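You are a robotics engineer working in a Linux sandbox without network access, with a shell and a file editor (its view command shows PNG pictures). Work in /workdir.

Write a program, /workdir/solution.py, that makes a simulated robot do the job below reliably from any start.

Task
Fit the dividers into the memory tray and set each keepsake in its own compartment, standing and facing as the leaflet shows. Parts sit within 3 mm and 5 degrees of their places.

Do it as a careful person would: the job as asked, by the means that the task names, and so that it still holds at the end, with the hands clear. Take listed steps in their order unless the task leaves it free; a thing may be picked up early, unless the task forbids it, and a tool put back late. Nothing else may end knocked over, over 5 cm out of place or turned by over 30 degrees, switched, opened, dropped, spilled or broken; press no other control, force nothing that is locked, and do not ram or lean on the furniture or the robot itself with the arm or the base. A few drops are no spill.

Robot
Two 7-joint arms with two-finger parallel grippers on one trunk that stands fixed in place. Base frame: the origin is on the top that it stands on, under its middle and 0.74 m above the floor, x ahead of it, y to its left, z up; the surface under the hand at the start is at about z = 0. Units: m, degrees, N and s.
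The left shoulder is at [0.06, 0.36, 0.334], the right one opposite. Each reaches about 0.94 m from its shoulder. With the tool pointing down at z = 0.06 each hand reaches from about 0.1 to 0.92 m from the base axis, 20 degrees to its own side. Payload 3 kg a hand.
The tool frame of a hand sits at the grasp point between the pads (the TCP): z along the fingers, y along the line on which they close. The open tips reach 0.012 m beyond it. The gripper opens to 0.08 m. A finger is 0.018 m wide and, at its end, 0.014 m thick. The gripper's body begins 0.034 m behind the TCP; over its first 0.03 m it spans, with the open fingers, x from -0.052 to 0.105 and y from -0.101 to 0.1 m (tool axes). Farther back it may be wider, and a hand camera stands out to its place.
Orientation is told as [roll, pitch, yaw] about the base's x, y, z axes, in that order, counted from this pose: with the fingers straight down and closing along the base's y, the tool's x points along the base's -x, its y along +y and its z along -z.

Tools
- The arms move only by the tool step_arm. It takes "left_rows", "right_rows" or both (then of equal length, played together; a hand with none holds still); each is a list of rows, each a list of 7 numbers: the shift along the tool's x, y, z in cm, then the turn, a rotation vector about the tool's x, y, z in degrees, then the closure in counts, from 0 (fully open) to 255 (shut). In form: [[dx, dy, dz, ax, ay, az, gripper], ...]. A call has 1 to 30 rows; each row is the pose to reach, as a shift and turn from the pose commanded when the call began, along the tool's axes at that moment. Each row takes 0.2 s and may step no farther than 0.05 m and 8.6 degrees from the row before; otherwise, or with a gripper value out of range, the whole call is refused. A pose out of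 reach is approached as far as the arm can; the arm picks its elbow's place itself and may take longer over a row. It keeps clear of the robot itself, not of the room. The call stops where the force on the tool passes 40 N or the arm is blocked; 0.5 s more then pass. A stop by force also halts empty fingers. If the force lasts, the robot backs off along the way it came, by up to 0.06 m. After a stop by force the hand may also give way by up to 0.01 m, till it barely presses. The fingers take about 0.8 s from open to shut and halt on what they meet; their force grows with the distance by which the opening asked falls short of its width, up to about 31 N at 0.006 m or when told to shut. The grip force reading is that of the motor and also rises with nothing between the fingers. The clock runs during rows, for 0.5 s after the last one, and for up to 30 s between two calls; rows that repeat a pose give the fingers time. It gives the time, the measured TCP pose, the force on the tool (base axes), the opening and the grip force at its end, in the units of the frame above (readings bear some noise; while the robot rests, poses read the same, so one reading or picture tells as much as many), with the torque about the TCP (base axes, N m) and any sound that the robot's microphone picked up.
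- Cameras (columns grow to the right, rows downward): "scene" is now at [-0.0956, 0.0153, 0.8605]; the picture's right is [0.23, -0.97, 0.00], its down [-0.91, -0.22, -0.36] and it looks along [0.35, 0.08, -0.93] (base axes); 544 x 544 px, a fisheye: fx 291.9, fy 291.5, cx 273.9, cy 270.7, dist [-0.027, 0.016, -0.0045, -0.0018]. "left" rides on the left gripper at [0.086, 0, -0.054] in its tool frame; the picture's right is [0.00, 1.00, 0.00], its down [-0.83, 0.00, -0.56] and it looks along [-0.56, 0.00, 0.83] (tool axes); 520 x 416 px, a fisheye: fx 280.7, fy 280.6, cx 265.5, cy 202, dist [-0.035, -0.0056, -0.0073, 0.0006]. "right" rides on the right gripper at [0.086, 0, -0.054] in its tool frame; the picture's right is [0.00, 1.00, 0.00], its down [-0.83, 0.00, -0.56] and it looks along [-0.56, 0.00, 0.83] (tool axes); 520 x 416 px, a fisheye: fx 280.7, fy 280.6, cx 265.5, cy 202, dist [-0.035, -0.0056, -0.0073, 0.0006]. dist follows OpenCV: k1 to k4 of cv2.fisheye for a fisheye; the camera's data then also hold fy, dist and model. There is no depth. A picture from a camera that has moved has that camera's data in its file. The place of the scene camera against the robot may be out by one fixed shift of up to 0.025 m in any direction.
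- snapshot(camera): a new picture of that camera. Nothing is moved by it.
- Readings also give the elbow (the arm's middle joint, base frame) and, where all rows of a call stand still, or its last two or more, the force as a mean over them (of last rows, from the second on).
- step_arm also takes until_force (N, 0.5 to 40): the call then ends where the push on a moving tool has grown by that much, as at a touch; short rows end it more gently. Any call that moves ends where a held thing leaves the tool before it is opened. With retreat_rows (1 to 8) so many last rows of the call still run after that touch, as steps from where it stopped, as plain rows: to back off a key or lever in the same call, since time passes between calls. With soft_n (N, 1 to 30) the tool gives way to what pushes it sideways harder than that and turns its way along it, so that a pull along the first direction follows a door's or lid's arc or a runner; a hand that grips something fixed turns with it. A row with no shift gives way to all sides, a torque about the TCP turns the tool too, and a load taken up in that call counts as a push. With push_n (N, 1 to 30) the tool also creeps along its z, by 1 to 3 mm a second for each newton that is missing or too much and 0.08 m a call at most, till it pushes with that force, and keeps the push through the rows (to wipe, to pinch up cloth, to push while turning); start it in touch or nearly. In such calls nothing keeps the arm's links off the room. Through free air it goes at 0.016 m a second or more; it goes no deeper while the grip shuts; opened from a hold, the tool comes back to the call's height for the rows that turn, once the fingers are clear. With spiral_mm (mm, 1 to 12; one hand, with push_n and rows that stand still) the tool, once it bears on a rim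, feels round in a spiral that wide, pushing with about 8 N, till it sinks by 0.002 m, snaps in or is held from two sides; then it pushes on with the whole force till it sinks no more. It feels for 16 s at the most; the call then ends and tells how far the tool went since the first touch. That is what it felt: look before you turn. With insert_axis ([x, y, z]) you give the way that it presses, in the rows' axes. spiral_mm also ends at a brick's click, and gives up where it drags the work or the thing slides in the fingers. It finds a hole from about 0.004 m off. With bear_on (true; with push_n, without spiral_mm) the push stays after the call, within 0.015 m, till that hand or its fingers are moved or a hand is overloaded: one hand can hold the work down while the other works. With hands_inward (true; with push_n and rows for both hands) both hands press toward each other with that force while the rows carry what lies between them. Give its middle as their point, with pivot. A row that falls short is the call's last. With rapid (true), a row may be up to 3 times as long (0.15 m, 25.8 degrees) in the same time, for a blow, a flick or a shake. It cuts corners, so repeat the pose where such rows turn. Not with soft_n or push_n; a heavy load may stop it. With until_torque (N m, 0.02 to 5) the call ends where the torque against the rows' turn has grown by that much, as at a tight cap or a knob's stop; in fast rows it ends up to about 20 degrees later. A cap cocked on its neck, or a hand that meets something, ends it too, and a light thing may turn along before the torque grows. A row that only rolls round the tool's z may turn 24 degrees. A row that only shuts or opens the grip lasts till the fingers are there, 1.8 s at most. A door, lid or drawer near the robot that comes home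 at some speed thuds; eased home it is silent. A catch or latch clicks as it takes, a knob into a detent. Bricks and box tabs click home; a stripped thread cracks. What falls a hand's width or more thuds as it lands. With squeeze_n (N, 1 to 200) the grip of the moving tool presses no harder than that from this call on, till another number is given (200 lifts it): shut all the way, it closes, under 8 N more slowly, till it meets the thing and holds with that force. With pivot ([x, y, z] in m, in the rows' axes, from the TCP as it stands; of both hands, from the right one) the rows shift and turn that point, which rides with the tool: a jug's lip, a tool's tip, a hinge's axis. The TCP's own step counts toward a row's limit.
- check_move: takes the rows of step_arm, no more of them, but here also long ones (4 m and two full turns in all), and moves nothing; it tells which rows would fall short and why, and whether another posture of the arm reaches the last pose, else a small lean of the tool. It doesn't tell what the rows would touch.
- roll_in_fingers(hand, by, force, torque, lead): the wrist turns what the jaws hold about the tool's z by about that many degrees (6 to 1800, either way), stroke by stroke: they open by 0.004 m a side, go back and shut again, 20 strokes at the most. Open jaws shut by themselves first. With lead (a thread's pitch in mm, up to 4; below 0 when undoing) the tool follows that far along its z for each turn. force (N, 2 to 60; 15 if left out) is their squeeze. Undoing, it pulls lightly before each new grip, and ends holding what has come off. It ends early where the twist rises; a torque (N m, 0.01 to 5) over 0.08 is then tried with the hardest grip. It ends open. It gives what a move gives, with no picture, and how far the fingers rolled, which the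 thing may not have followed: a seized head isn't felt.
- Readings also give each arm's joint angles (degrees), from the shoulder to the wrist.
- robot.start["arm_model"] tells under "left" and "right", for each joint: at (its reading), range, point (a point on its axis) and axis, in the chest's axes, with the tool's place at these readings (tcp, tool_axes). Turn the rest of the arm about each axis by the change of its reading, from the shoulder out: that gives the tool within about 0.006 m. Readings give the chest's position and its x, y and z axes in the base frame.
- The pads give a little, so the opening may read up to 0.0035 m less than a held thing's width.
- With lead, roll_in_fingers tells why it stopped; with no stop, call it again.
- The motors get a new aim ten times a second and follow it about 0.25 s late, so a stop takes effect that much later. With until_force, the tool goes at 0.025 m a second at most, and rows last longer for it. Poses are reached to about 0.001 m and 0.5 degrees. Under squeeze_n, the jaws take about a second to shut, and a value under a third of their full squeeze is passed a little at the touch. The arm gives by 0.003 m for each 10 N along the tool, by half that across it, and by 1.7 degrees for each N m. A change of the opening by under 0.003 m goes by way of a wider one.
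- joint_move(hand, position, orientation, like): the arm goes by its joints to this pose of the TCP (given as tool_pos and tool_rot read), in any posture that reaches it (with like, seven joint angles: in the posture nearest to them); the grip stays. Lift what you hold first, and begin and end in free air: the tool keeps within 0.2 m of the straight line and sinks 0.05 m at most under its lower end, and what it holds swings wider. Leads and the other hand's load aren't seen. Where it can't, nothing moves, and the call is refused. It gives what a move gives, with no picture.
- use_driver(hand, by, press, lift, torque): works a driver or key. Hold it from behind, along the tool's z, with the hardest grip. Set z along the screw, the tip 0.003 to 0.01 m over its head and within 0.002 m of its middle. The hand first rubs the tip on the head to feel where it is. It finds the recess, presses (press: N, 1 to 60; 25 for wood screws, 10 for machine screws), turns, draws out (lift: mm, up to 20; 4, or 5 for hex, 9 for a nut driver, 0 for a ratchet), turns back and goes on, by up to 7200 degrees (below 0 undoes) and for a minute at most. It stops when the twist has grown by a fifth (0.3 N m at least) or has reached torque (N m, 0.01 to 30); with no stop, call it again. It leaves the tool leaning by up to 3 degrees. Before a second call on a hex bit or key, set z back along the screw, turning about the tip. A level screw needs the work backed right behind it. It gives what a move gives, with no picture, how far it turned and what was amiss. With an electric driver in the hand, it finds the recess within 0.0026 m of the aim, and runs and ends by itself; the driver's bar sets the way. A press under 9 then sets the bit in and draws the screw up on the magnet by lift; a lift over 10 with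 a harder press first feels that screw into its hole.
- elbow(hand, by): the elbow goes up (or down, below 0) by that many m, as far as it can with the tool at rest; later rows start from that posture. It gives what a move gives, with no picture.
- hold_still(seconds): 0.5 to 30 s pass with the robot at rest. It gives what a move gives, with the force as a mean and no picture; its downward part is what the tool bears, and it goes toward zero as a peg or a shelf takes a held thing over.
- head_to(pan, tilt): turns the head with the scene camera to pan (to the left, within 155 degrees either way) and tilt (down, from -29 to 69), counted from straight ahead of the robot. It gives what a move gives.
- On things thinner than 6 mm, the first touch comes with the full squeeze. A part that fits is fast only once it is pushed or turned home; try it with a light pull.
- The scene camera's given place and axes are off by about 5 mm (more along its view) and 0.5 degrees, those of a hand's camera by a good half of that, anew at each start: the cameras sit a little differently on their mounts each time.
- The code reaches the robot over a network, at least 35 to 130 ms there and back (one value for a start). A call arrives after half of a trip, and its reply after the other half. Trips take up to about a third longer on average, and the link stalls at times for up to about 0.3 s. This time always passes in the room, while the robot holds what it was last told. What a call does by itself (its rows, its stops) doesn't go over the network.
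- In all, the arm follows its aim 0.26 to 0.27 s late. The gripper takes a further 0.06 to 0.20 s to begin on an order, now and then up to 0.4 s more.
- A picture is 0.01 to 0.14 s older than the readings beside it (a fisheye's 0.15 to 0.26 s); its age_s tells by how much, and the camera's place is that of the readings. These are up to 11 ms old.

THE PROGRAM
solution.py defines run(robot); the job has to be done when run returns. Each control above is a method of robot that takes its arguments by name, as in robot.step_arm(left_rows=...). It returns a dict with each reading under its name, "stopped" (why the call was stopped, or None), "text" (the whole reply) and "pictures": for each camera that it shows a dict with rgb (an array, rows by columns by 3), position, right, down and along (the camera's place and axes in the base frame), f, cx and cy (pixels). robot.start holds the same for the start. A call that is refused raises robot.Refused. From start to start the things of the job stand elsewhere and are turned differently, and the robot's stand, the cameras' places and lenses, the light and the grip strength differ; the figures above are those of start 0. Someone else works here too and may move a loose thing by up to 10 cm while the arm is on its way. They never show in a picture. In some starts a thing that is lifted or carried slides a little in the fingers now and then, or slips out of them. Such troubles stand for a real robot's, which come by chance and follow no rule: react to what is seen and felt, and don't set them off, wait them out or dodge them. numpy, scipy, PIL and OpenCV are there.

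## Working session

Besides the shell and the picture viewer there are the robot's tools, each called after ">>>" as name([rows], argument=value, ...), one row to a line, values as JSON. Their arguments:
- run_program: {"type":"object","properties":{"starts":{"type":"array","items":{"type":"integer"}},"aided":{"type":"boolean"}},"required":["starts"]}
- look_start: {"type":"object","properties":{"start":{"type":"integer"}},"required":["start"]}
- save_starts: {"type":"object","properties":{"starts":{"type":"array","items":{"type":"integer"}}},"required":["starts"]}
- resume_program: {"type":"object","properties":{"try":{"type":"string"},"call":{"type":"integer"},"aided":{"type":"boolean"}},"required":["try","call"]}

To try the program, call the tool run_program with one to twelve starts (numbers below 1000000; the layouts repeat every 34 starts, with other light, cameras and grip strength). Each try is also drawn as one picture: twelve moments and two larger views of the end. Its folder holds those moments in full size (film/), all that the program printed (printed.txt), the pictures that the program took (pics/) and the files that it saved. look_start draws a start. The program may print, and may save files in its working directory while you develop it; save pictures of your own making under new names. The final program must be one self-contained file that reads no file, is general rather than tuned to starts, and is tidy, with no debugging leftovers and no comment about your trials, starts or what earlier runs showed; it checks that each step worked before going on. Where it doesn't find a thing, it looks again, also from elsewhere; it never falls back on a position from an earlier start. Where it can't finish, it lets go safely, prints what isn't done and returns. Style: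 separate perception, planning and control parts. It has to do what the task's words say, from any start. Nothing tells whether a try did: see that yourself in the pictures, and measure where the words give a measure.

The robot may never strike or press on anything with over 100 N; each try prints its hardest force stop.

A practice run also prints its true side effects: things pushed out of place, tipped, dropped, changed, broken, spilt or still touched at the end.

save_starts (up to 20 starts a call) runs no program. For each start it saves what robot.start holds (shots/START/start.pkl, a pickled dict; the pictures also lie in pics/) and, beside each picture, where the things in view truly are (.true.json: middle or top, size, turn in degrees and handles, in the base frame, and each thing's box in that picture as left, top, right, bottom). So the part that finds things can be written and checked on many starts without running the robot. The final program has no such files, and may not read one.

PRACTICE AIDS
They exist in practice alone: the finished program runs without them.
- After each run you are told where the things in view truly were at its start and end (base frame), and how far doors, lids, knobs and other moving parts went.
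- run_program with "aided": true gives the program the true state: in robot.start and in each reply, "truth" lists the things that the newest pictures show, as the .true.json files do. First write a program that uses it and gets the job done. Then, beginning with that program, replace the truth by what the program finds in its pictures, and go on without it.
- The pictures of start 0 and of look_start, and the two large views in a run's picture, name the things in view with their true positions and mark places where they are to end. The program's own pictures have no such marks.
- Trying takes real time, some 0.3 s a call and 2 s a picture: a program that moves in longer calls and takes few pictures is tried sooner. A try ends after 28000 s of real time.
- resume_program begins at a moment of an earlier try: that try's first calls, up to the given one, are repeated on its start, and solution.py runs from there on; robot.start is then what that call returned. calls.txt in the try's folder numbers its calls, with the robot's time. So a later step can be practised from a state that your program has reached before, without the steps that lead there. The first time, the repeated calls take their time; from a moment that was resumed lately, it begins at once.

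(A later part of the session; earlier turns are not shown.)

```bash
cd /workdir && cat src/d_planning.py
```

```text
# ======================================================================================
# Planning
# ======================================================================================

HOVER = 0.075       # over a grip or a place: the hand's camera has it in the middle of its picture
HEADROOM = 0.06     # all that lies on the table is lower than this
WALL_GAP = np.array([0.0, 0.14])   # walls may stand this near to the mat, behind it and at its sides
BODY_GAP = 0.035    # kept from the robot's own body, of which BODY_SLACK may be given up at a stop
BODY_SLACK = 0.025
WORK_CENTRE = np.array([0.35, 0.0, 0.0])
PICK_GAP, RELEASE_GAP = 0.008, 0.002   # between each open finger and the thing
NUDGE_OPENING = 0.008
CORNER_LEANS = (0, -15, 15, -19, -24, -29, 30, -35, 42, 50, 56)   # for reaching in beside the robot's body
JOINT_WEIGHT = np.array([1.5, 1.5, 1, 1, 0.7, 0.7, 0.3]) / 180


def other(hand):
    return HANDS[1 - HANDS.index(hand)]


def effort(start, goal):
    return np.linalg.norm((goal - start) * JOINT_WEIGHT, axis=-1)


def distances(a, b):
    """From each point of one set to each of another."""
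    squares = (a ** 2).sum(axis=-1)[..., None] + (b ** 2).sum(axis=-1)[..., None, :] - 2 * a @ np.swapaxes(b, -1, -2)
    return np.sqrt(squares.clip(0))


class Space:
    """The room that one arm has, with the other arm at rest and perhaps a load in the hand."""

    def __init__(self, scene, hand, other_joints=PARKED, load=None):
        self.scene, self.hand = scene, hand
        self.other = ball_centres(link_frames(other(hand), other_joints))
        self.loaded = load is not None
        self.points = np.vstack([(0, 0, TIP), *([load] if self.loaded else [])])
        self.radii = np.concatenate([BALL_RADIUS, np.full(len(self.points), 0.004)])
        self.links = np.concatenate([BALL_LINK, np.full(len(self.points), 6)])
        self.gripper = np.arange(len(self.radii)) >= len(BALL_RADIUS) - GRIPPER_BALLS

    def gaps(self, joints, low=False):
        """Gaps to each kind of obstacle in each posture, that to the robot's body first.

        A low gripper is among the things on the table, where hand_gap checks it instead.
        """
        frames = link_frames(self.hand, joints)
        centres = np.concatenate([ball_centres(frames), carried(frames[-1], self.points)], axis=1)
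        x, y, z = np.moveaxis(centres, -1, 0)
        near, far = self.scene.table.low - WALL_GAP, self.scene.table.high + WALL_GAP
        inner = self.links < 4
        own = distances(centres, centres[:, inner]) - self.radii[inner]
        own[:, self.links[:, None] - self.links[inner] < 3] = 1
        body = np.concatenate([distances(centres, self.other) - BALL_RADIUS, own[..., self.links[inner] < 2]], axis=-1)
        body[:, self.gripper[:, None] & (np.concatenate([BALL_LINK, BALL_LINK[BALL_LINK < 2]]) == 0)] = 1
        body[:, self.links < 4, len(BALL_LINK):] = 1
        body = body.min(axis=-1) - BODY_GAP
        fixed = [body, own.min(axis=-1), np.min([far[0] - x, far[1] - y, y - near[1]], axis=0)]
        loose = [z - HEADROOM, STAND.distance(centres) - 0.005]
        deep = (z - self.radii < HEADROOM) & ~self.gripper & (self.links > 1)
        if low and deep.any():
            loose[0][deep] = np.min([z[deep], *(solid.distance(apply(inverse(frame), centres[deep]))
                                                for solid, frame in self.scene.solids())], axis=0) - 0.005
        if self.scene.leaflet.pose is not None:
            loose.append(LEAFLET.distance(apply(inverse(self.scene.leaflet.pose), centres)) - 0.012)
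        moving = self.links > 1
        gaps = [(gap - self.radii)[:, moving].min(axis=1) for gap in fixed]
        gaps += [(gap - self.radii)[:, moving & ~(self.gripper & low)].min(axis=1) for gap in loose]
        return np.array([*gaps, column_gap(frames[-1]), *([-frames[-1][:, 2, 2] - 0.4] * self.loaded)]).T

    def options(self, tool, low=False):
        """Clear postures for a pose of the tool, and how awkward each is."""
        joints = postures(self.hand, tool)
        room = np.minimum(joints - JOINT_LOW, JOINT_HIGH - joints)
        costs = (3 * np.exp(-room / 12).sum(axis=1) + (np.abs(joints[:, [2, 4]]) / 110).sum(axis=1) ** 2
                 + np.maximum(np.abs(joints[:, 0]) - 90, 0) / 45 + np.exp((35 - joints[:, 3]) / 12)
                 + 0.7 * np.exp(-(joints[:, 5] / 12) ** 2))
        best = np.argsort(costs)[:100:2]
        if not len(best):
            return joints, costs
        gaps = self.gaps(joints[best], low)
        clear = (gaps[:, 0] > -BODY_SLACK) & (gaps[:, 1:].min(axis=1) > 0)
        return joints[best][clear], costs[best][clear] + 1.2 * np.exp(-gaps[clear].min(axis=1) / 0.015)

    def hovering(self, hover, lows, low_costs):
        """The cost and the posture of hovering such that one of the low postures is near."""
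        highs, high_costs = self.options(hover)
        change = np.abs(lows[:, None] - highs).max(axis=-1)
        costs = np.where(change < 40, (low_costs[:, None] + high_costs) / 2 + change / 60, np.inf).min(axis=0)
        return (costs.min(), highs[costs.argmin()]) if np.isfinite(costs).any() else (np.inf, None)

    def path(self, start, goal, seed=0):
        """Postures between which the joints can move evenly, from start to goal; None if there are none."""
        least = np.minimum(self.gaps(np.array([start, goal])).min(axis=0), 0) - 1e-6

        def free(a, b):
            return np.all(self.gaps(np.linspace(a, b, 2 + int(np.abs(b - a).max() / 3))) >= least)

        if free(start, goal):
            return [goal]
        random = np.random.default_rng(seed)
        nodes = random.uniform([-150, -80, -60, 50, -30, -15, -200], [150, 60, 60, 165, 30, 15, 110], (560, 7))
        nodes[:, 5] += 180 - nodes[:, 1] - nodes[:, 3]
        nodes[:200] = np.linspace(start, goal, 200) + random.normal(0, 16, (200, 7))
        nodes[200:260] = np.repeat([start, goal], 30, axis=0) + random.normal(0, 8, (60, 7))
        for end, rise, inward in product((start, goal), (0.06, 0.14, 0.22), (0, 0.1)):
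            tool = tool_at(self.hand, end)
            above = postures(self.hand, raised(pose(inward * unit(WORK_CENTRE - tool[:3, 3]) * [1, 1, 0]) @ tool, rise))
            nodes = np.vstack([nodes, above[np.argsort(effort(end, above))[:12:4]]])
        nodes = nodes[np.all((nodes > JOINT_LOW + 8) & (nodes < JOINT_HIGH - 8), axis=1)]
        nodes = np.vstack([start, goal, nodes[self.gaps(nodes).min(axis=1) > 0.005]])
        lengths = effort(nodes[:, None], nodes) ** 1.3 + 0.15
        known_free = set()
        for _ in range(600):
            distance, previous = dijkstra(lengths, indices=1, return_predecessors=True)
            if np.isinf(distance[0]):
                break
            route = [0]
            while route[-1] != 1:
                route.append(previous[route[-1]])
            for edge in zip(route, route[1:]):
                if edge not in known_free and not free(*nodes[list(edge)]):
                    lengths[edge] = lengths[edge[::-1]] = 0
                    break
                known_free.add(edge)
            else:
                return list(nodes[route[1:]])
        return None


def gap_between(pieces, obstacles, enough=0.02):
    """The least gap between two lists of (solid, pose) pairs."""
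    gap = enough
    for (piece, frame), (solid, place) in product(pieces, obstacles):
        if np.linalg.norm(frame[:3, 3] - place[:3, 3]) > piece.reach + solid.reach + gap:
            continue
        relative = inverse(place) @ frame
        corners = apply(relative, piece.corners)
        if np.all(corners.min(axis=0) < solid.high + gap) and np.all(corners.max(axis=0) > solid.low - gap):
            for body, points in ((solid, apply(relative, piece.edge_points)),
                                 (piece, apply(inverse(relative), solid.edge_points))):
                close = np.all((points > body.low - gap) & (points < body.high + gap), axis=1)
                gap = body.distance(points[close]).min(initial=gap)
    return gap


def hand_gap(tool, opening, obstacles):
    """How far the fingers and the palm are from the table, the stand and (solid, pose) pairs."""
    pieces = [(PALM, tool), *((finger, tool @ pose((0, side * opening / 2, 0))) for side, finger in FINGERS.items())]
    lowest = min(apply(frame, piece.corners)[:, 2].min() for piece, frame in pieces)
    return gap_between(pieces, [*obstacles, (STAND, np.eye(4))], min(lowest, 0.02))


def hold_of(grip, lean=0):
    """The tool's pose in the frame of the thing that it holds."""
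    centred = pose((-0.75 * TIP * np.sin(np.radians(lean)), 0, 0), turn("y", lean))
    return flat_pose(grip.x * MM, grip.y * MM, grip.angle, grip.tips * MM + TIP) @ DOWN @ centred


def rough_grips(part):
    """Grips off the middle or askew, which will do to fetch a keepsake out of a corner."""
    tips, ticks, grips = part.grips[0].tips, np.arange(-24, 24.1, 0.4), []
    points = np.array(list(product(ticks, ticks, (tips + 1, tips + 8))))
    section = points[part.solid.distance(points * MM) < 0]
    for angle, slide in product(range(0, part.period, 15), (0, -7, 7, -13, 13, -17, 17)):
        along, across, _ = (section @ turn("z", angle)).T
        under, beside = (np.abs(along - slide) < reach for reach in (PAD_WIDTH / 2, PAD_WIDTH / 2 + 3))
        if not under.any():
            continue
        low, high = across[under].min(), across[under].max()
        slope = max(low - across[beside].min(), across[beside].max() - high) / 3
        one, two = (along[under & (np.abs(across - side) < 0.5)] for side in (low, high))
        skew = max(one.min() - two.max(), two.min() - one.max(), 0) / (high - low)
        if slope < 0.5 and skew < 0.45:
            x, y, _ = turn("z", angle) @ (slide, (low + high) / 2, 0)
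            cost = 3 * (slope + skew) + abs(slide) / 8
            grips += [Grip(high - low, tips + higher, angle, x, y, cost + higher / 5) for higher in (0, 3.5)]
    return grips


def load_of(solid, held):
    """Points that outline a held solid, in the tool's frame."""
    return apply(held, np.vstack([solid.corners[::max(len(solid.corners) // 8, 1)],
                                  np.linspace(solid.low, solid.high, 9)]))


def viewpoint(point, distance, yaw, lean=0):
    """A pose of the tool from which its camera looks at a point."""
    axes = turn("z", yaw) @ DOWN[:3, :3] @ turn("y", lean)
    return pose(point - axes @ (CAMERA_PLACE + distance * CAMERA_AXIS), axes)


@dataclass
class Stop:
    """One end of a transfer: the thing's pose there, and the tool's pose and posture over it."""
    cost: float
    frame: np.ndarray
    hover: np.ndarray
    joints: np.ndarray
    opening: float
    lift: float = 0.0    # how far over its place the thing is let go, for the fingers to have room


@dataclass
class Transfer:
    cost: float
    part: Part
    hand: str
    grip: Grip
    hold: np.ndarray
    pick: Stop
    place: Stop
    final: bool = True


class Planner:
    """Chooses the hand, the grip and the postures for moving a part."""

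    def __init__(self, scene):
        self.scene = scene
        self.refused = []    # (hand, tool pose) that the robot would not reach

    def is_refused(self, hand, tool):
        return any(hand == which and np.all(np.less(difference(tool, known), (0.006, 6)))
                   for which, known in self.refused)

    def _stop(self, part, hand, hold, frame, opening, room, lift=0.0):
        """The stop with the handiest hover from which the way down is clear, or None."""
        tool, obstacles = raised(frame @ hold, lift), self.scene.solids(part)
        if self.is_refused(hand, tool):
            return None
        space = Space(self.scene, hand, load=load_of(part.solid, inverse(hold)))
        lows = space.options(tool, low=True)
        if not len(lows[0]):
            return None
        gate = raised(frame @ hold, self.gate_height(part, frame, hold))
        back, inward = -tool[:3, 2] * [1, 1, 0], unit((WORK_CENTRE - tool[:3, 3]) * [1, 1, 0])
        for aside in (0, 0.04, 0.08):
            hover = pose(HOVER * back + aside * inward) @ raised(frame @ hold, HOVER)
            cost, joints = space.hovering(hover, *lows)
            if joints is not None and not self.is_refused(hand, hover):
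                way = [pose(share * (hover - gate)[:3, 3]) @ gate for share in (0, 0.2, 0.4, 0.7)]
                least = min(min(hand_gap(step, opening, obstacles), self.load_gap(part, step @ inverse(hold)))
                            for step in way)
                if least > 1.5 * MM:
                    cost += aside / 0.06 + lift / 0.008
                    cost += 2 * np.exp(-min(room, least) / 0.003) + 3 * np.exp(-column_gap(tool) / 0.003)
                    return Stop(cost, frame, hover, joints, opening, lift)
        return None

    def load_gap(self, part, frame):
        return gap_between([(part.solid, frame)], [*self.scene.solids(part), (STAND, np.eye(4))], 0.01)

    def gate_height(self, part, frame, hold):
        """How far to rise straight up for the fingers to clear the thing, or the thing its surroundings."""
        height = apply(frame, part.solid.corners)[:, 2].max() - (frame @ hold)[2, 3] + TIP + 0.009
        in_tray = self.scene.tray.covers(frame[:3, 3], part.solid.radius / 2)
        return max(height, (RIM + 8) * MM - frame[2, 3]) if in_tray else height

    def pick_stop(self, part, hand, grip, hold, frame):
        if column_gap(frame @ hold) < 0:
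            return None
        for gap in (PICK_GAP, PICK_GAP / 2, PICK_GAP / 3):
            opening = grip.width * MM + 2 * gap
            room = hand_gap(frame @ hold, opening, self.scene.solids(part))
            if room > 1.5 * MM:
                return self._stop(part, hand, hold, frame, opening, room * gap / PICK_GAP)
        return None

    def place_stop(self, part, hand, grip, hold, frame):
        opening = grip.width * MM + 2 * RELEASE_GAP
        lift, room = self.release_lift(part, frame @ hold, opening)
        return None if lift is None else self._stop(part, hand, hold, frame, opening, room + 0.002, lift)

    def release_lift(self, part, tool, opening):
        """How far the tool must stay over a pose for the fingers to open there, and their room then."""
        lift, obstacles = 0.0, self.scene.solids(part)
        while lift < (0.001 if part.is_divider else 0.022):
            room = hand_gap(raised(tool, lift), opening, obstacles)
            if room > 1.0 * MM:
                return lift, room
            lift += max(1.05 * MM - room, 1.0 * MM)
        return None, 0.0

    def transfers(self, part, origin, destinations, grips, leans, bound=np.inf):
        """The best way to move the part from one pose to any of some others, if it costs less than the bound."""
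        best = None
        for grip, lean, hand in sorted(product(grips, leans, HANDS), key=lambda way: way[0].cost + abs(way[1]) / 15):
            hold, base = hold_of(grip, lean), grip.cost + abs(lean) / 15
            if base + 1.5 > bound:
                break
            picks = [stop for frame in part.alike(origin) if (stop := self.pick_stop(part, hand, grip, hold, frame))
                     and base + stop.cost < bound]
            places = [stop for frame in (destinations if picks else ())
                      if (stop := self.place_stop(part, hand, grip, hold, frame))]
            for pick, place in product(picks, places):
                cost = base + pick.cost + place.cost + effort(pick.joints, place.joints)
                if cost < bound:
                    best, bound = Transfer(cost, part, hand, grip, hold, pick, place), cost
        return best

    def free_spots(self, part):
        """A few places on the table with room round them, the handiest first, each as a list of poses."""
        points = np.array(list(product(np.arange(0.14, 0.56, 0.04), np.arange(-0.4, 0.41, 0.04), [0.01])))
        room = np.min([solid.distance(apply(inverse(frame), points))
                       for solid, frame in [*self.scene.solids(part), (STAND, np.eye(4))]], axis=0)
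        good = (room > part.solid.radius + 0.025) & self.scene.table.holds(points, 0.06)
        awkward = np.linalg.norm(points - WORK_CENTRE, axis=1) - 2 * np.minimum(room, part.solid.radius + 0.06)
        return [[flat_pose(x, y, yaw) for yaw in range(0, 360, 45)]
                for x, y, _ in points[good][np.argsort(awkward[good])][:12:3]]

    def direct(self, part, origin):
        targets = part.alike(self.scene.target(part))
        upright = self.transfers(part, origin, targets, part.grips, (0,))
        if upright and upright.cost < 9:
            return upright
        return self.transfers(part, origin, targets, part.grips, (-15, 15, -30, 30),
                              upright.cost if upright else np.inf) or upright

    def staging(self, part, bound=np.inf):
        """A transfer to a free spot from which the part can go straight to its place."""
        for grips in [part.grips] if part.is_divider else [part.grips, rough_grips(part)]:
            for frames in self.free_spots(part):
                move = self.transfers(part, part.pose, frames, grips, CORNER_LEANS, bound)
                if move is None:
                    break
                if self.direct(part, move.place.frame):
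                    return replace(move, final=False)
        return None

    def next_move(self, part):
        """A transfer of the part to its place, or else to a better spot, or else of a neighbour out of its way."""
        direct = self.direct(part, part.pose)
        if self.scene.in_compartment(part) or direct and (direct.cost < 15 or part.is_divider):
            return direct
        move = self.staging(part, direct.cost - 3 if direct else np.inf) or direct
        neighbours = {np.linalg.norm(loose.pose[:3, 3] - part.pose[:3, 3]): loose for loose in self.scene.loose()
                      if loose is not part and loose.pose is not None}
        for distance in sorted(neighbours):
            if move is None and distance < 0.16:
                move = self.staging(neighbours[distance])
        return move

    def redirect(self, move, final):
        """The transfer with a new stop for the part in hand: at its place if final, else anywhere safe."""
        part = move.part
        for frames in [part.alike(self.scene.target(part))] if final else self.free_spots(part):
            stops = [stop for frame in frames if (stop := self.place_stop(part, move.hand, move.grip, move.hold, frame))]
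            if stops:
                return replace(move, place=min(stops, key=lambda stop: stop.cost), final=final)
        return self.redirect(move, False) if final else replace(move, place=move.pick, final=False)

    def nudging(self, part, joints):
        """The hand, its hold and its stop for pressing on the top of a part that stands in its compartment."""
        ways = []
        for lean in (0, -15, 15, -30, 30):
            for hand, angle in product(HANDS, range(0, 360, 45)):
                hold = hold_of(Grip(0, part.solid.high[2] / MM, angle), lean)
                room = hand_gap(part.pose @ hold, NUDGE_OPENING, self.scene.solids(part))
                if room > 3 * MM and (stop := self._stop(part, hand, hold, part.pose, NUDGE_OPENING, room)):
                    ways.append((stop.cost + abs(lean) / 10 + effort(joints[hand], stop.joints), hand, hold, stop))
            if ways and min(way[0] for way in ways) < 5:
                break
        return min(ways, key=lambda way: way[0])[1:] if ways else None

    def viewing(self, hand, tools, start):
        """The handiest of these poses of the tool with its posture, as (cost, pose, posture)."""
        best = np.inf, None, None
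        for tool in tools:
            joints, costs = Space(self.scene, hand).options(tool)
            if len(joints) and not self.is_refused(hand, tool):
                costs = costs + effort(start, joints)
                best = min(best, (costs.min(), tool, joints[costs.argmin()]), key=lambda option: option[0])
        return best
```

```bash
cd /workdir && cat src/e_control.py
```

```text
# ======================================================================================
# Control
# ======================================================================================

class Setback(Exception):
    """A step didn't go as it should."""


class Stuck(Setback):
    """Trying the step again at once would change nothing."""


class Slipped(Setback):
    """What the hand held has left it."""


class TrayMoved(Setback):
    """The tray isn't where it was believed to be."""


class Bumped(Setback):
    """The arm has met something where it should have been free."""


JOINT_STRIDE = np.array([45, 35, 45, 45, 60, 60, 170])   # the most that one move by joints may cover
FINEST_SHIFT, FINEST_TURN = 1 * MM, 0.5                  # the steps in which the tool moves
SHUT = 255
EMPTY = 1.2 * MM   # shut fingers that are no wider hold nothing


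class Arms:
    """Moves the robot and keeps its latest readings."""

    def __init__(self, robot):
        self.robot, self.readings = robot, dict(robot.start)
        self.closure = dict.fromkeys(HANDS, 0)
        self.aim = {hand: self.tool(hand) for hand in HANDS}   # the pose that rows count from
        self.loads = {}                                        # the outline of what a hand holds, in its frame

    def call(self, control, **arguments):
        try:
            reply = getattr(self.robot, control)(**arguments)
        except self.robot.Refused as refusal:
            raise Setback(f"{control} was refused: {refusal}") from refusal
        self.readings.update(reply)
        return reply

    def tool(self, hand):
        axes = Rotation.from_euler("xyz", self.readings[f"{hand}_tool_rot"], degrees=True).as_matrix()
        return pose(self.readings[f"{hand}_tool_pos"], axes) @ DOWN

    def joints(self, hand):
        return np.array(self.readings[f"{hand}_joint angles"])

    def opening(self, hand):
        return self.readings[f"{hand}_grip_width"]

    def torque(self, hand):
        return np.array(self.readings[f"{hand}_moment"])

    def picture(self, camera):
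        return self.call("snapshot", camera=camera)["pictures"][camera]

    def wait(self, seconds):
        self.call("hold_still", seconds=seconds)

    def _moved(self, hand, reply, aim):
        """Notes where a move ended, and that the fingers still hold their load; tells whether it was stopped."""
        stopped = bool(reply["stopped"])
        if stopped: print("   stop:", reply["stopped"][:110])  # dbg
        if stopped and hand in self.loads:
            self.wait(0.5)
        self.aim[hand] = self.tool(hand) if stopped else aim
        if hand in self.loads and self.opening(hand) < EMPTY:
            del self.loads[hand]
            raise Slipped("it slipped out of the fingers")
        return stopped

    def _rows(self, hand, poses):
        shifts = [inverse(self.aim[hand]) @ frame for frame in poses]
        return {f"{hand}_rows": [[*map(float, shift[:3, 3] * 100), *map(float, rotation_vector(shift)),
                                  self.closure[hand]] for shift in shifts]}

    def line(self, hand, target, step=0.03):
        """Poses along the straight way to the target."""
        shift = inverse(self.aim[hand]) @ target
        vector = np.array([*shift[:3, 3], *np.radians(rotation_vector(shift))])
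        distance, angle = difference(self.aim[hand], target)
        count = int(np.clip(np.ceil(max(distance / step, angle / 7)), 1, 27))
        return [self.aim[hand] @ twist(vector * (k + 1) / count) for k in range(count)]

    def follow(self, hand, poses, **guards):
        """Goes through the poses; tells whether the tool was stopped on the way."""
        return self._moved(hand, self.call("step_arm", **self._rows(hand, poses), **guards), poses[-1])

    def move(self, hand, target, step=0.03, **guards):
        return self.follow(hand, self.line(hand, target, step), **guards)

    def glide(self, hand, target, step=0.03):
        """Goes straight to a pose in free air and comes to rest."""
        if self.follow(hand, [*self.line(hand, target, step), target, target]):
            raise Bumped("the hand was stopped in free air")

    def feel(self, hand, target, step, force):
        """Goes toward a pose till the tool meets something; a touch counts only if it is felt twice."""
        return all(self.move(hand, target, pace, until_force=force) for pace in (step, step / 2))

    def trim(self, hand, target, point=(0, 0, 0)):
        """Corrects the tool by whole steps, till a point of it is as near as can be to where the target has it."""
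        miss = inverse(self.tool(hand)) @ target
        angles = FINEST_TURN * np.round(rotation_vector(miss) / FINEST_TURN)
        rotation = Rotation.from_rotvec(angles, degrees=True).as_matrix()
        shift = FINEST_SHIFT * np.round((apply(miss, point) - rotation @ point) / FINEST_SHIFT)
        if np.linalg.norm(shift) > 0.012 or np.linalg.norm(angles) > 5:
            raise Setback("the hand didn't get where it was sent")
        if angles.any() or shift.any():
            self.glide(hand, self.aim[hand] @ pose(shift, rotation))
        self.aim[hand] = target

    def settle(self, hand, target, point=(0, 0, 0)):
        self.glide(hand, target)
        self.trim(hand, target, point)

    def can_reach(self, hand, target):
        reply = self.call("check_move", **self._rows(hand, self.line(hand, target)))
        return not any("fall short" in key for key in reply)

    def preset(self, hand, opening):
        """Sets the opening for the rows to come."""
        self.closure[hand] = int(round(SHUT * (1 - min(opening / FULL_OPENING, 1))))

    def release(self, hand, opening):
        self.loads.pop(hand, None)
        self.preset(hand, opening)
        self.follow(hand, [self.aim[hand]])

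    def grip(self, hand, width, load):
        """Shuts the fingers; tells whether they hold something of about that width."""
        self.release(hand, 0)
        if self.opening(hand) > EMPTY and abs(self.opening(hand) - width) < 0.006:
            self.loads[hand] = load
        return hand in self.loads

    def _stride(self, hand, joints):
        """Goes to a posture that is near: by the joints, or by rows where the robot declines that."""
        tools = tool_at(hand, np.linspace(self.joints(hand), joints, 28)[1:])
        angles = Rotation.from_matrix((tools[-1] @ DOWN)[:3, :3]).as_euler("xyz", degrees=True)
        try:
            reply = self.call("joint_move", hand=hand, position=tools[-1][:3, 3].tolist(),
                              orientation=angles.tolist(), like=joints.tolist())
        except Setback:
            print("   joint_move refused", self.joints(hand), joints.round())  # dbg
            return self.follow(hand, tools)
        return self._moved(hand, reply, tools[-1])

    def travel(self, hand, path):
        """Goes through a list of postures."""
        for goal in path:
            start = self.joints(hand)
            strides = int(np.ceil(np.max((np.abs(goal - start) - 2) / JOINT_STRIDE)))
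            for joints in np.linspace(start, goal, strides + 1)[1:]:
                if self._stride(hand, joints):
                    raise Bumped(f"the {hand} arm met something on its way")
                astray = ball_centres(link_frames(hand, self.joints(hand))) - ball_centres(link_frames(hand, joints))
                if np.linalg.norm(astray, axis=1).max() > 0.04:
                    self.aim[hand] = self.tool(hand)
                    raise Setback(f"the {hand} arm didn't get where it was sent")


class Pilot:
    """Takes the arms about on planned paths, and gets views from the cameras."""

    def __init__(self, arms, scene, planner):
        self.arms, self.scene, self.planner = arms, scene, planner
        self.cameras = {name: Camera() for name in ("scene", *HANDS)}

    def look(self, name):
        picture = self.arms.picture(name)
        balls = body_balls({hand: self.arms.joints(hand) for hand in HANDS}, looking=name)
        hand = (self.arms.tool(name), self.arms.opening(name)) if name in HANDS else ()
        return View(picture, self.cameras[name], self.scene.table, balls, *hand)

    def travel(self, hand, joints):
        for tries_left in (2, 1, 0):
            space = Space(self.scene, hand, self.arms.joints(other(hand)), self.arms.loads.get(hand))
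            path = space.path(self.arms.joints(hand), joints, seed=tries_left)
            try:
                if path is None:
                    raise Setback(f"there is no clear way for the {hand} arm")
                return self.arms.travel(hand, path)
            except Setback as setback:
                print("   travel:", setback)  # dbg
                if isinstance(setback, (Slipped, Bumped)) or not tries_left:
                    raise

    def park(self, hand):
        if np.abs(self.arms.joints(hand) - PARKED).max() > 5:
            self.travel(hand, PARKED)

    def go(self, hand, joints, tool):
        """Takes the tool to a pose, with the other arm out of the way; a pose that fails isn't planned again."""
        self.park(other(hand))
        try:
            self.travel(hand, joints)
            self.arms.glide(hand, tool)
        except Setback as setback:
            if not isinstance(setback, Slipped):
                self.planner.refused.append((hand, tool))
            raise

    def rise(self, hand):
        """Draws the hand up from among the things on the table."""
        tool = self.arms.tool(hand)
        height = HEADROOM + 0.04 - tool[2, 3]
        if height > 0:
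            self.arms.aim[hand] = tool
            self.arms.move(hand, raised(tool, height), 0.006, until_force=15)

    def overview(self):
        for hand in HANDS:
            self.park(hand)
        return self.look("scene")

    def view_of(self, point, distance, yaws, hands, leans=(0,)):
        """A view of a point from the handiest of these hands and headings; None if there is none."""
        tools = [viewpoint(point, distance, yaw, lean) for yaw, lean in product(yaws, leans)]
        tools = [tool for tool in tools if self.scene.open_between(apply(tool, CAMERA_PLACE), point)]
        for _ in range(3):
            (cost, tool, joints), hand = min(((self.planner.viewing(hand, tools, self.arms.joints(hand)), hand)
                                              for hand in hands), key=lambda option: option[0][0])
            if cost > 7:
                break
            try:
                self.go(hand, joints, tool)
                return self.look(hand)
            except Setback as setback:
                print("   view:", setback)  # dbg
                if isinstance(setback, Bumped):
                    break
        return None
```

```bash
cd /workdir && cat src/f_task.py | sed -n 1,250p
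```

```text
# ======================================================================================
# The job
# ======================================================================================

ALL_ROUND = range(-180, 180, 30)
TRIES = 12   # moves that may be spent on one part


class Lookout:
    """Finds and measures things, by looking from wherever it takes."""

    def __init__(self, pilot):
        self.pilot, self.scene = pilot, pilot.scene

    def calibrate(self, hand):
        """Measures the tray and the mount of the hand's camera from several sides; tells whether that worked."""
        tray = self.scene.tray
        self.pilot.cameras[hand] = Camera()
        views = [self.pilot.view_of(apply(tray.pose, np.array([x, y, RIM]) * MM), 0.24,
                                    range(heading - 60, heading + 61, 20), [hand], [lean])
                 for x, y, heading, lean in ((60, 45, -70, 0), (-60, 45, 0, -25), (-60, -45, 70, 0), (60, -45, 0, 0))]
        views = [view for view in views if view]
        return len(views) > 1 and self.scene.align_hand(views)

    def take_stock(self):
        """Finds what is on the table, and brings the three cameras to agree."""
        scene = self.scene
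        self.pilot.arms.call("head_to", pan=0, tilt=69)
        for _ in range(3):
            scene.find_furniture(self.pilot.overview())
            if all([self.calibrate(hand) for hand in HANDS]):
                break
        view, measured = self.pilot.overview(), scene.tray.pose
        scene.align_head(view)
        scene.find_furniture(view)
        scene.tray.pose = measured
        scene.find_dividers(view)
        scene.survey(view)
        self.search(scene.loose(), None)

    def _view_near(self, point):
        """A view of a point; where the hands have no room for that, of one beside it."""
        beside = point + 0.07 * unit(WORK_CENTRE - point)
        return (self.pilot.view_of(point, 0.26, ALL_ROUND, HANDS, (0, 25))
                or self.pilot.view_of(beside, 0.26, ALL_ROUND, HANDS, (0, 25)))

    def _views(self, point):
        """Views of a point, then from the head, then from the hands wherever the head can't see."""
        if point is not None:
            yield self._view_near(point)
        view = self.pilot.overview()
        yield view
        unseen = self.scene.bare_points()
        unseen = unseen[~self.scene.in_sight(view, unseen)]
        while len(unseen):
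            crowds = (distances(unseen, unseen) < 0.1).sum(axis=1)
            point = unseen[np.argmax(crowds * np.exp(-np.linalg.norm(unseen - WORK_CENTRE, axis=1) / 0.3))]
            view = self._view_near(point)
            yield view
            unseen = unseen[(np.linalg.norm(unseen - point, axis=1) > 0.05)
                            & (view is None or ~self.scene.in_sight(view, unseen))]

    def search(self, keepsakes, point):
        """Looks about till all these keepsakes are found."""
        views = filter(None, self._views(point))
        while any(part.pose is None for part in keepsakes) and (view := next(views, None)):
            self.scene.survey(view)

    def find(self, part):
        missed = self.scene.missed[part]
        if not part.is_divider:
            self.search([part], missed[-1][:3, 3] * [1, 1, 0] if missed else None)
        elif self.scene.holder.covers(missed[-1][:3, 3]):
            part.pose = missed[-1]
            self.scene.track(self.pilot.overview(), self.scene.holder)
        if part.pose is None:
            raise Stuck("it is nowhere to be seen")

    def sight_ends(self, divider):
        """Measures a divider from the side, where both of its ends show."""
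        centre, heading = apply(divider.pose, divider.solid.centre), yaw_of(divider.pose)
        for askew in ((-20, 0, 20), (-40, 40)):
            view = self.pilot.view_of(centre, 0.22, [heading + side + more for side in (-90, 90) for more in askew],
                                      HANDS, (0, 25))
            if view and self.scene.confirm(view, divider, 0.015):
                return
        self.scene.lose(divider)
        raise Setback("it isn't where it was")

    def inspect(self, part, hand=None):
        """Measures a part in its place: from where a hand is, if that will do, else from other sides."""
        centre, heading = apply(part.pose, part.solid.centre), yaw_of(part.pose)
        if part.is_divider:
            stations = [(0.24, heading + np.array([0, 15, 180, 195]) + more, HANDS, [0]) for more in (40, -55, 60)]
        else:
            stations = [(0.15, range(more, 360, 90), HANDS, [lean]) for more, lean in ((0, 20), (30, 0), (60, 10))]
        for station in [None] * (hand is not None and not part.is_divider) + stations:
            view = self.pilot.view_of(centre, *station) if station else self.pilot.look(hand)
            if view and not self.scene.follow_tray(view):
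                raise TrayMoved("the tray isn't where it was")
            if view and self.scene.examine(view, part):
                return
        self.scene.lose(part)
        raise Setback("it can't be made out in its place")


class Fitter:
    """Carries out one transfer: picks the part up, and sets it down or fits it."""

    def __init__(self, pilot, move):
        self.pilot, self.arms, self.scene, self.planner = pilot, pilot.arms, pilot.scene, pilot.planner
        self.move, self.part, self.hand = move, move.part, move.hand

    def carry_out(self):
        frame = self._grip()
        try:
            self._deliver(frame)
        except Slipped:
            self.part.pose = self.arms.tool(self.hand) @ inverse(self.move.hold)
            self.scene.lose(self.part)
            raise

    def _note_hold(self, frame):
        """Notes how the part, just gripped at this pose, sits in the fingers."""
        raise NotImplementedError

    def _seat(self):
        """Brings the part from the hover to its place in the tray, and gives that place."""
        raise NotImplementedError

    def _aim_at_part(self, reach):
        """Looks at the part; gives its pose if it lies about as planned."""
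        part, planned = self.part, self.move.pick.frame
        if not self.scene.confirm(self.pilot.look(self.hand), part, reach):
            self.scene.lose(part)
            raise Setback("it isn't where it was")
        frame = part.turned_like(part.pose, planned)
        distance, angle = difference(frame, planned)
        if distance > 0.025 or angle > 25:
            raise Setback("it lies otherwise than was thought")
        return frame

    def _check_reach(self, tool):
        if not self.arms.can_reach(self.hand, tool):
            self.planner.refused.append((self.hand, tool))
            raise Setback("the arm can't reach there")

    def _look_at_tray(self, held):
        """Measures the tray, past the part that is held at this pose in the tool's frame; gives the view."""
        view = self.pilot.look(self.hand)
        if not self.scene.follow_tray(view, (self.part.solid, view.tool @ held)):
            raise TrayMoved("the tray isn't where it was")
        return view

    def _grip(self):
        """Takes hold of the part where it lies, and gives its pose."""
        move, part, hand, arms = self.move, self.part, self.hand, self.arms
        arms.preset(hand, move.pick.opening)
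        self.pilot.go(hand, move.pick.joints, move.pick.hover)
        frame = self._aim_at_part(0.025)
        height = self.planner.gate_height(part, frame, move.hold)
        self._check_reach(frame @ move.hold)
        arms.glide(hand, raised(frame @ move.hold, height))
        frame = self._aim_at_part(0.004)
        tool = frame @ move.hold
        arms.settle(hand, raised(tool, height))
        if arms.feel(hand, tool, 0.005, 5):
            self.planner.refused.append((hand, tool))
            raise Setback("the fingers met something on the way down")
        if not arms.grip(hand, move.grip.width * MM, load_of(part.solid, inverse(move.hold))):
            print("  width", arms.opening(hand), move.grip.width)  # dbg
            arms.release(hand, move.pick.opening)
            raise Setback("the fingers didn't close on it")
        print("  gripped", arms.opening(hand), round(move.grip.width, 1), ((inverse(tool) @ arms.tool(hand))[:3, 3] * 1000).round(1))  # dbg
        if move.final:
            self._note_hold(frame)
        part.pose = None
        return frame

    def _gripped_pose(self, frame):
        """The part's pose now that the pads have drawn it to their middle."""
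        centred = self.arms.tool(self.hand) @ inverse(self.move.hold)
        pads = turn("z", self.move.grip.angle)[:, 0]
        centred = centred @ pose((inverse(centred) @ frame)[:3, 3] @ pads * pads)
        return raised(centred, frame[2, 3] - centred[2, 3])

    def _deliver(self, frame):
        """Takes the part to its stop; failing that to another, and in the end down to what is under it."""
        hand, arms = self.hand, self.arms
        for attempt in range(5):
            try:
                if attempt == 0:
                    self._leave(frame, self.move.pick)
                self.pilot.go(hand, self.move.place.joints, self.move.place.hover)
                seat = self._seat() if self.move.final else self._set_down(self.move.place.frame)
                break
            except Slipped:
                raise
            except Setback as setback:
                print(f"{self.part.name}: {setback}")
                self.pilot.rise(hand)
                if isinstance(setback, TrayMoved):
                    self.scene.track(self.pilot.overview(), self.scene.tray)
                self.move = self.planner.redirect(self.move, self.move.final and attempt < 2)
        else:
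            below = arms.tool(hand) @ inverse(self.move.hold)
            self.part.pose = self._set_down(raised(below, -below[2, 3]))
            arms.release(hand, self.move.pick.opening)
            raise Setback("there is no way to take it anywhere")
        arms.release(hand, max(self.move.place.opening, arms.opening(hand) + 2 * RELEASE_GAP))
        self.part.pose = seat
        self._leave(seat, self.move.place)

    def _leave(self, frame, stop):
        """Goes straight up from the part's pose, and on to the hover."""
        height = self.planner.gate_height(self.part, frame, self.move.hold)
        if self.arms.move(self.hand, raised(self.arms.aim[self.hand], height), 0.005):
            raise Bumped("the hand was stopped on its way up")
        self.arms.glide(self.hand, stop.hover)

    def _set_down(self, frame):
        """Lowers the part toward a pose till it stands."""
        tool = frame @ self.move.hold
        self.arms.glide(self.hand, raised(tool, self.arms.aim[self.hand][2, 3] - tool[2, 3]))
        if not self.arms.feel(self.hand, raised(tool, 0.012), 0.004, 4):
            self.arms.feel(self.hand, raised(tool, -0.002), 0.0015, 3)
        return frame


class KeepsakeFitter(Fitter):
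    """Sets a keepsake in its compartment, by sight."""

    def _note_hold(self, frame):
        self.held = Held(self.pilot.look(self.hand), self.part.solid, self._gripped_pose(frame),
                         self.scene.solids(self.part))

    def _sight(self):
        """Measures the keepsake in the fingers and the tray under it; gives the pose that it is to take."""
        view = self._look_at_tray(self.held.pose)
        if not self.held.measure(view, self.scene.solids()):
            raise Setback("it can't be made out in the fingers")
        return self.part.turned_like(self.scene.target(self.part), view.tool @ self.held.pose)

    def _seat(self):
        hand, arms = self.hand, self.arms
        tool = self._sight() @ inverse(self.held.pose)
        self._check_reach(raised(tool, self.move.place.lift))
        arms.glide(hand, raised(tool, (DEPTH + 8) * MM))
```

```bash
cd /workdir && cat src/f_task.py | sed -n 250,500p
```

```text
        arms.glide(hand, raised(tool, (DEPTH + 8) * MM))
        for _ in range(2):
            seat = self._sight()
            tool = seat @ inverse(self.held.pose)
            lift, _ = self.planner.release_lift(self.part, tool, self.move.place.opening)
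            if lift is None:
                raise Setback("there is no room to let go")
            over = raised(tool, max(lift, 0.004))
            if arms.feel(hand, over, 0.004, 5):
                raise Setback("it met something on the way down")
            arms.trim(hand, over, self.held.pose[:3, 3])
        if lift < 0.004:
            arms.move(hand, raised(tool, lift or -0.002), 0.001, until_force=4)
        print("  down", round(lift, 4), ((inverse(seat) @ arms.tool(hand) @ self.held.pose)[:3, 3] * 1000).round(1))  # dbg
        return seat


class DividerFitter(Fitter):
    """Fits a divider into its slots, by touch: their play is less than the hand's precision.

    Heights are those of the divider's lower edge over the tray's floor, in mm.
    """

    LEAD = 12      # so much lower is the end that goes in first
    BEARING = 0.13   # N m; with more torque on the tool, an end of the divider rests on something

    def _aim_at_part(self, reach):
        """From above its ends don't show, so its place along its length stays as it was seen from the side."""
        planned = self.move.pick.frame
        error = inverse(planned) @ super()._aim_at_part(0.004)
        if abs(error[1, 3]) > 0.003 or abs(yaw_of(error)) > 2:
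            raise Setback("it lies otherwise than was thought")
        self.part.pose = planned @ flat_pose(0, error[1, 3], yaw_of(error))
        return self.part.pose

    def _note_hold(self, frame):
        self.held = inverse(self.arms.tool(self.hand)) @ self._gripped_pose(frame)

    def _tool(self, heights, along=0.0, asides=(0.0, 0.0)):
        """The pose of the tool that has the two ends at these heights, and so far along and aside."""
        half = self.part.solid.high[0] / MM
        ends = np.column_stack([(along - half, along + half), asides, heights]) * MM
        _, aside, up = np.degrees(unit(ends[1] - ends[0]))
        tilted = pose(ends.mean(axis=0), turn("z", aside) @ turn("y", -up))
        return self.scene.target(self.part) @ tilted @ inverse(self.held)

    def _height(self):
        """The height of the divider where it is held."""
        under_pads = inverse(self.held)[0, 3], 0, 0
        return apply(self.arms.tool(self.hand) @ self.held, under_pads)[2] / MM - FLOOR

    def _report(self, tag):  # dbg
        seat, half, arms, hand = self.scene.target(self.part), self.part.solid.high[0], self.arms, self.hand  # dbg
        ends = apply(inverse(seat) @ arms.tool(hand) @ self.held, [(-half, 0, 0), (half, 0, 0)]) - [(-half, 0, 0), (half, 0, 0)]  # dbg
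        print("  ", tag, (ends * 1000).round(1).ravel(), (np.array(arms.readings[hand + "_force"]) @ seat[:3, :3]).round(1), (arms.torque(hand) @ seat[:3, :3]).round(2))  # dbg

    def _level(self):
        """Rests the divider on the rim beside its slots, which levels it in the fingers and tells its height."""
        arms, hand, beside = self.arms, self.hand, (7, 7)
        arms.glide(hand, self._tool([DEPTH + 40] * 2, 0, beside))
        if not arms.move(hand, self._tool([DEPTH - 8] * 2, 0, beside), 0.002, until_force=10):
            raise Setback("it doesn't come to rest on the rim")
        self._report("level")  # dbg
        tool = arms.tool(hand)
        level = flat_pose(*tool[:2, 3], yaw_of(tool @ self.held), RIM * MM) @ pose((-inverse(self.held)[0, 3], 0, 0))
        self.held = inverse(tool) @ level

    def _enter(self, end, heights, along):
        """Lowers one end into its slot, wagging it if it rests on the rim; gives the heights reached, or None."""
        arms, hand, moving = self.arms, self.hand, np.array([1 - end, 1.0])
        for wag, descent in ((0, 6.5), (2, 1.5), (3.5, 1.5)):
            shares = np.arange(1, 17 if wag else 7) / (16 if wag else 6)
            asides = wag * np.sin(4 * np.pi * shares) * (1.15 - 0.5 * shares)
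            poses = [self._tool(heights - share * descent * moving, along, aside * moving)
                     for share, aside in zip(shares, asides)]
            stopped = arms.follow(hand, [*poses, poses[-1]], until_force=15)
            self._report(f"end{end} {wag}")  # dbg
            heights = heights - descent * moving
            if not stopped and abs(arms.torque(hand) @ arms.tool(hand)[:3, 1]) < self.BEARING:
                return heights
        return None

    def _press_home(self):
        """Slides the divider down, shaking it where it catches on another; tells whether it got home."""
        arms, hand = self.arms, self.hand
        for shake in (1.5, 2, 2.5, 0):
            arms.move(hand, self._tool((-3, -3)), 0.001, until_force=5)
            self._report("home")  # dbg
            height = self._height()
            if height < 2.5 or not shake:
                return height < 2.5
            angles = np.linspace(0, 2 * np.pi, 25)[1:]
            offsets = shake * np.sin([2 * angles, 3 * angles]) * np.linspace(1, 0.6, len(angles))
            arms.follow(hand, [self._tool([height - 2] * 2, along, (aside, aside)) for along, aside in offsets.T],
                        until_force=15)

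    def _insert(self, overlap):
        """One end goes in short of its slot's back and is pushed against it, which brings the other over its slot."""
        arms, hand = self.arms, self.hand
        heights = np.array([DEPTH + 3.0, DEPTH + 3 + self.LEAD])
        arms.glide(hand, raised(arms.aim[hand], 0.004))
        arms.settle(hand, self._tool(heights, overlap + 0.5), apply(self.held, (-self.part.solid.high[0], 0, 0)))
        self._report("over")  # dbg
        heights = self._enter(0, heights, overlap + 0.5)
        if heights is None:
            return False
        heights = np.array([heights[0] - 1.5, DEPTH + 3])
        arms.glide(hand, self._tool(heights, -overlap))
        self._report("over")  # dbg
        return self._enter(1, heights, -overlap) is not None and self._press_home()

    def _seat(self):
        arms, hand = self.arms, self.hand
        for overlap in (1.5, 2.5, 4):
            tool = self._look_at_tray(self.held).tool
            seat = self.scene.target(self.part)
            self.held = inverse(tool) @ self.part.turned_like(tool @ self.held, seat)
            self._check_reach(self._tool((0, 0)))
            self._level()
            if self._insert(overlap):
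                return self.part.turned_like(seat, arms.tool(hand) @ inverse(self.move.hold))
            self._leave(seat, self.move.place)
        raise Setback("it doesn't find its slots")


class Job:
    """The leaflet's steps, each checked before the next."""

    def __init__(self, robot):
        self.arms, self.scene = Arms(robot), Scene()
        self.planner = Planner(self.scene)
        self.pilot = Pilot(self.arms, self.scene, self.planner)
        self.lookout = Lookout(self.pilot)

    def nudge(self, part):
        """Presses lightly on a keepsake in its compartment and drags it to its place."""
        arms = self.arms
        way = self.planner.nudging(part, {hand: arms.joints(hand) for hand in HANDS})
        if way is None:
            raise Stuck("no hand can get at it")
        hand, hold, stop = way
        print(part.name, "nudge", hand, round(stop.cost, 1))  # dbg
        arms.preset(hand, NUDGE_OPENING)
        self.pilot.go(hand, stop.joints, stop.hover)
        view = self.pilot.look(hand)
        if self.scene.follow_tray(view) and self.scene.examine(view, part) and self.scene.misfit(part) > 0.4:
            frame = part.turned_like(part.pose, stop.frame)
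            arms.settle(hand, raised(frame @ hold, 0.005))
            if not arms.feel(hand, raised(frame @ hold, -0.005), 0.0008, 2):
                raise Setback("the fingertips don't feel it")
            start = arms.aim[hand]
            goal = part.turned_like(self.scene.target(part), frame) @ inverse(frame) @ start
            arms.follow(hand, [start, start, *arms.line(hand, goal, 0.001), goal], push_n=3)
            arms.move(hand, raised(arms.aim[hand], 0.01), 0.003)
            arms.glide(hand, stop.hover)
        return hand

    def advance(self, part):
        """Makes one move toward getting the part into its place; gives the hand that made it."""
        if part.pose is None:
            self.lookout.find(part)
        if part.is_divider:
            self.lookout.sight_ends(part)
        if part.draggable and self.scene.in_compartment(part):
            return self.nudge(part)
        move = self.planner.next_move(part)
        if move is None:
            raise Stuck("no hand can get at it")
        print(move.part.name, move.hand, round(move.cost, 1), move.final, move.grip, round(tilt_of(move.hold @ DOWN)))  # dbg
        (DividerFitter if move.part.is_divider else KeepsakeFitter)(self.pilot, move).carry_out()
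        return move.hand

    def recover(self, setback):
        for hand in HANDS:
            self.pilot.rise(hand)
        if isinstance(setback, TrayMoved):
            self.scene.track(self.pilot.overview(), self.scene.tray)

    def fit(self, part, good_enough):
        """Works on a part till it is seen to sit in its place; with each move it may be a little farther off."""
        part.fitted, hand, losses = False, None, len(self.scene.missed[part])
        for limit in np.linspace(good_enough, 1, TRIES):
            try:
                if self.scene.in_compartment(part):
                    self.lookout.inspect(part, hand)
                    part.fitted = self.scene.misfit(part) < limit
                if part.fitted or limit == 1 or len(self.scene.missed[part]) > losses + 4:
                    break
                hand = self.advance(part)
            except Setback as setback:
                print(f"{part.name}: {setback}")
                self.recover(setback)
                hand = None
                if isinstance(setback, Stuck):
                    break
        self.planner.refused.clear()

    def work(self):
        scene = self.scene
        self.lookout.take_stock()
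        dividers = [part for part in scene.parts if part.is_divider]
        keepsakes = [part for part in scene.parts if not part.is_divider]
        for divider in dividers:
            self.fit(divider, 0.9)
            if not divider.fitted:
                raise Setback("the keepsakes can't go in without the dividers")
            divider.pose = scene.target(divider)
        for good_enough in (0.5, 0.7):   # the second round is a last look at each, and mends what has shifted
            for keepsake in keepsakes:
                self.fit(keepsake, good_enough)

    def finish(self):
        """Takes the hands away, and tells what isn't done."""
        for hand in HANDS:
            try:
                self.pilot.rise(hand)
                self.pilot.park(hand)
            except Setback as setback:
                print(setback)
        self.pilot.look("scene")  # dbg
        undone = [part.name for part in self.scene.parts if not part.fitted]
        print("Not done: " + ", ".join(undone) if undone else "All parts are in their places.")


def run(robot):
    job = Job(robot)
    try:
        job.work()
    except Setback as setback:
        print(f"Stopped: {setback}")
    job.finish()
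```

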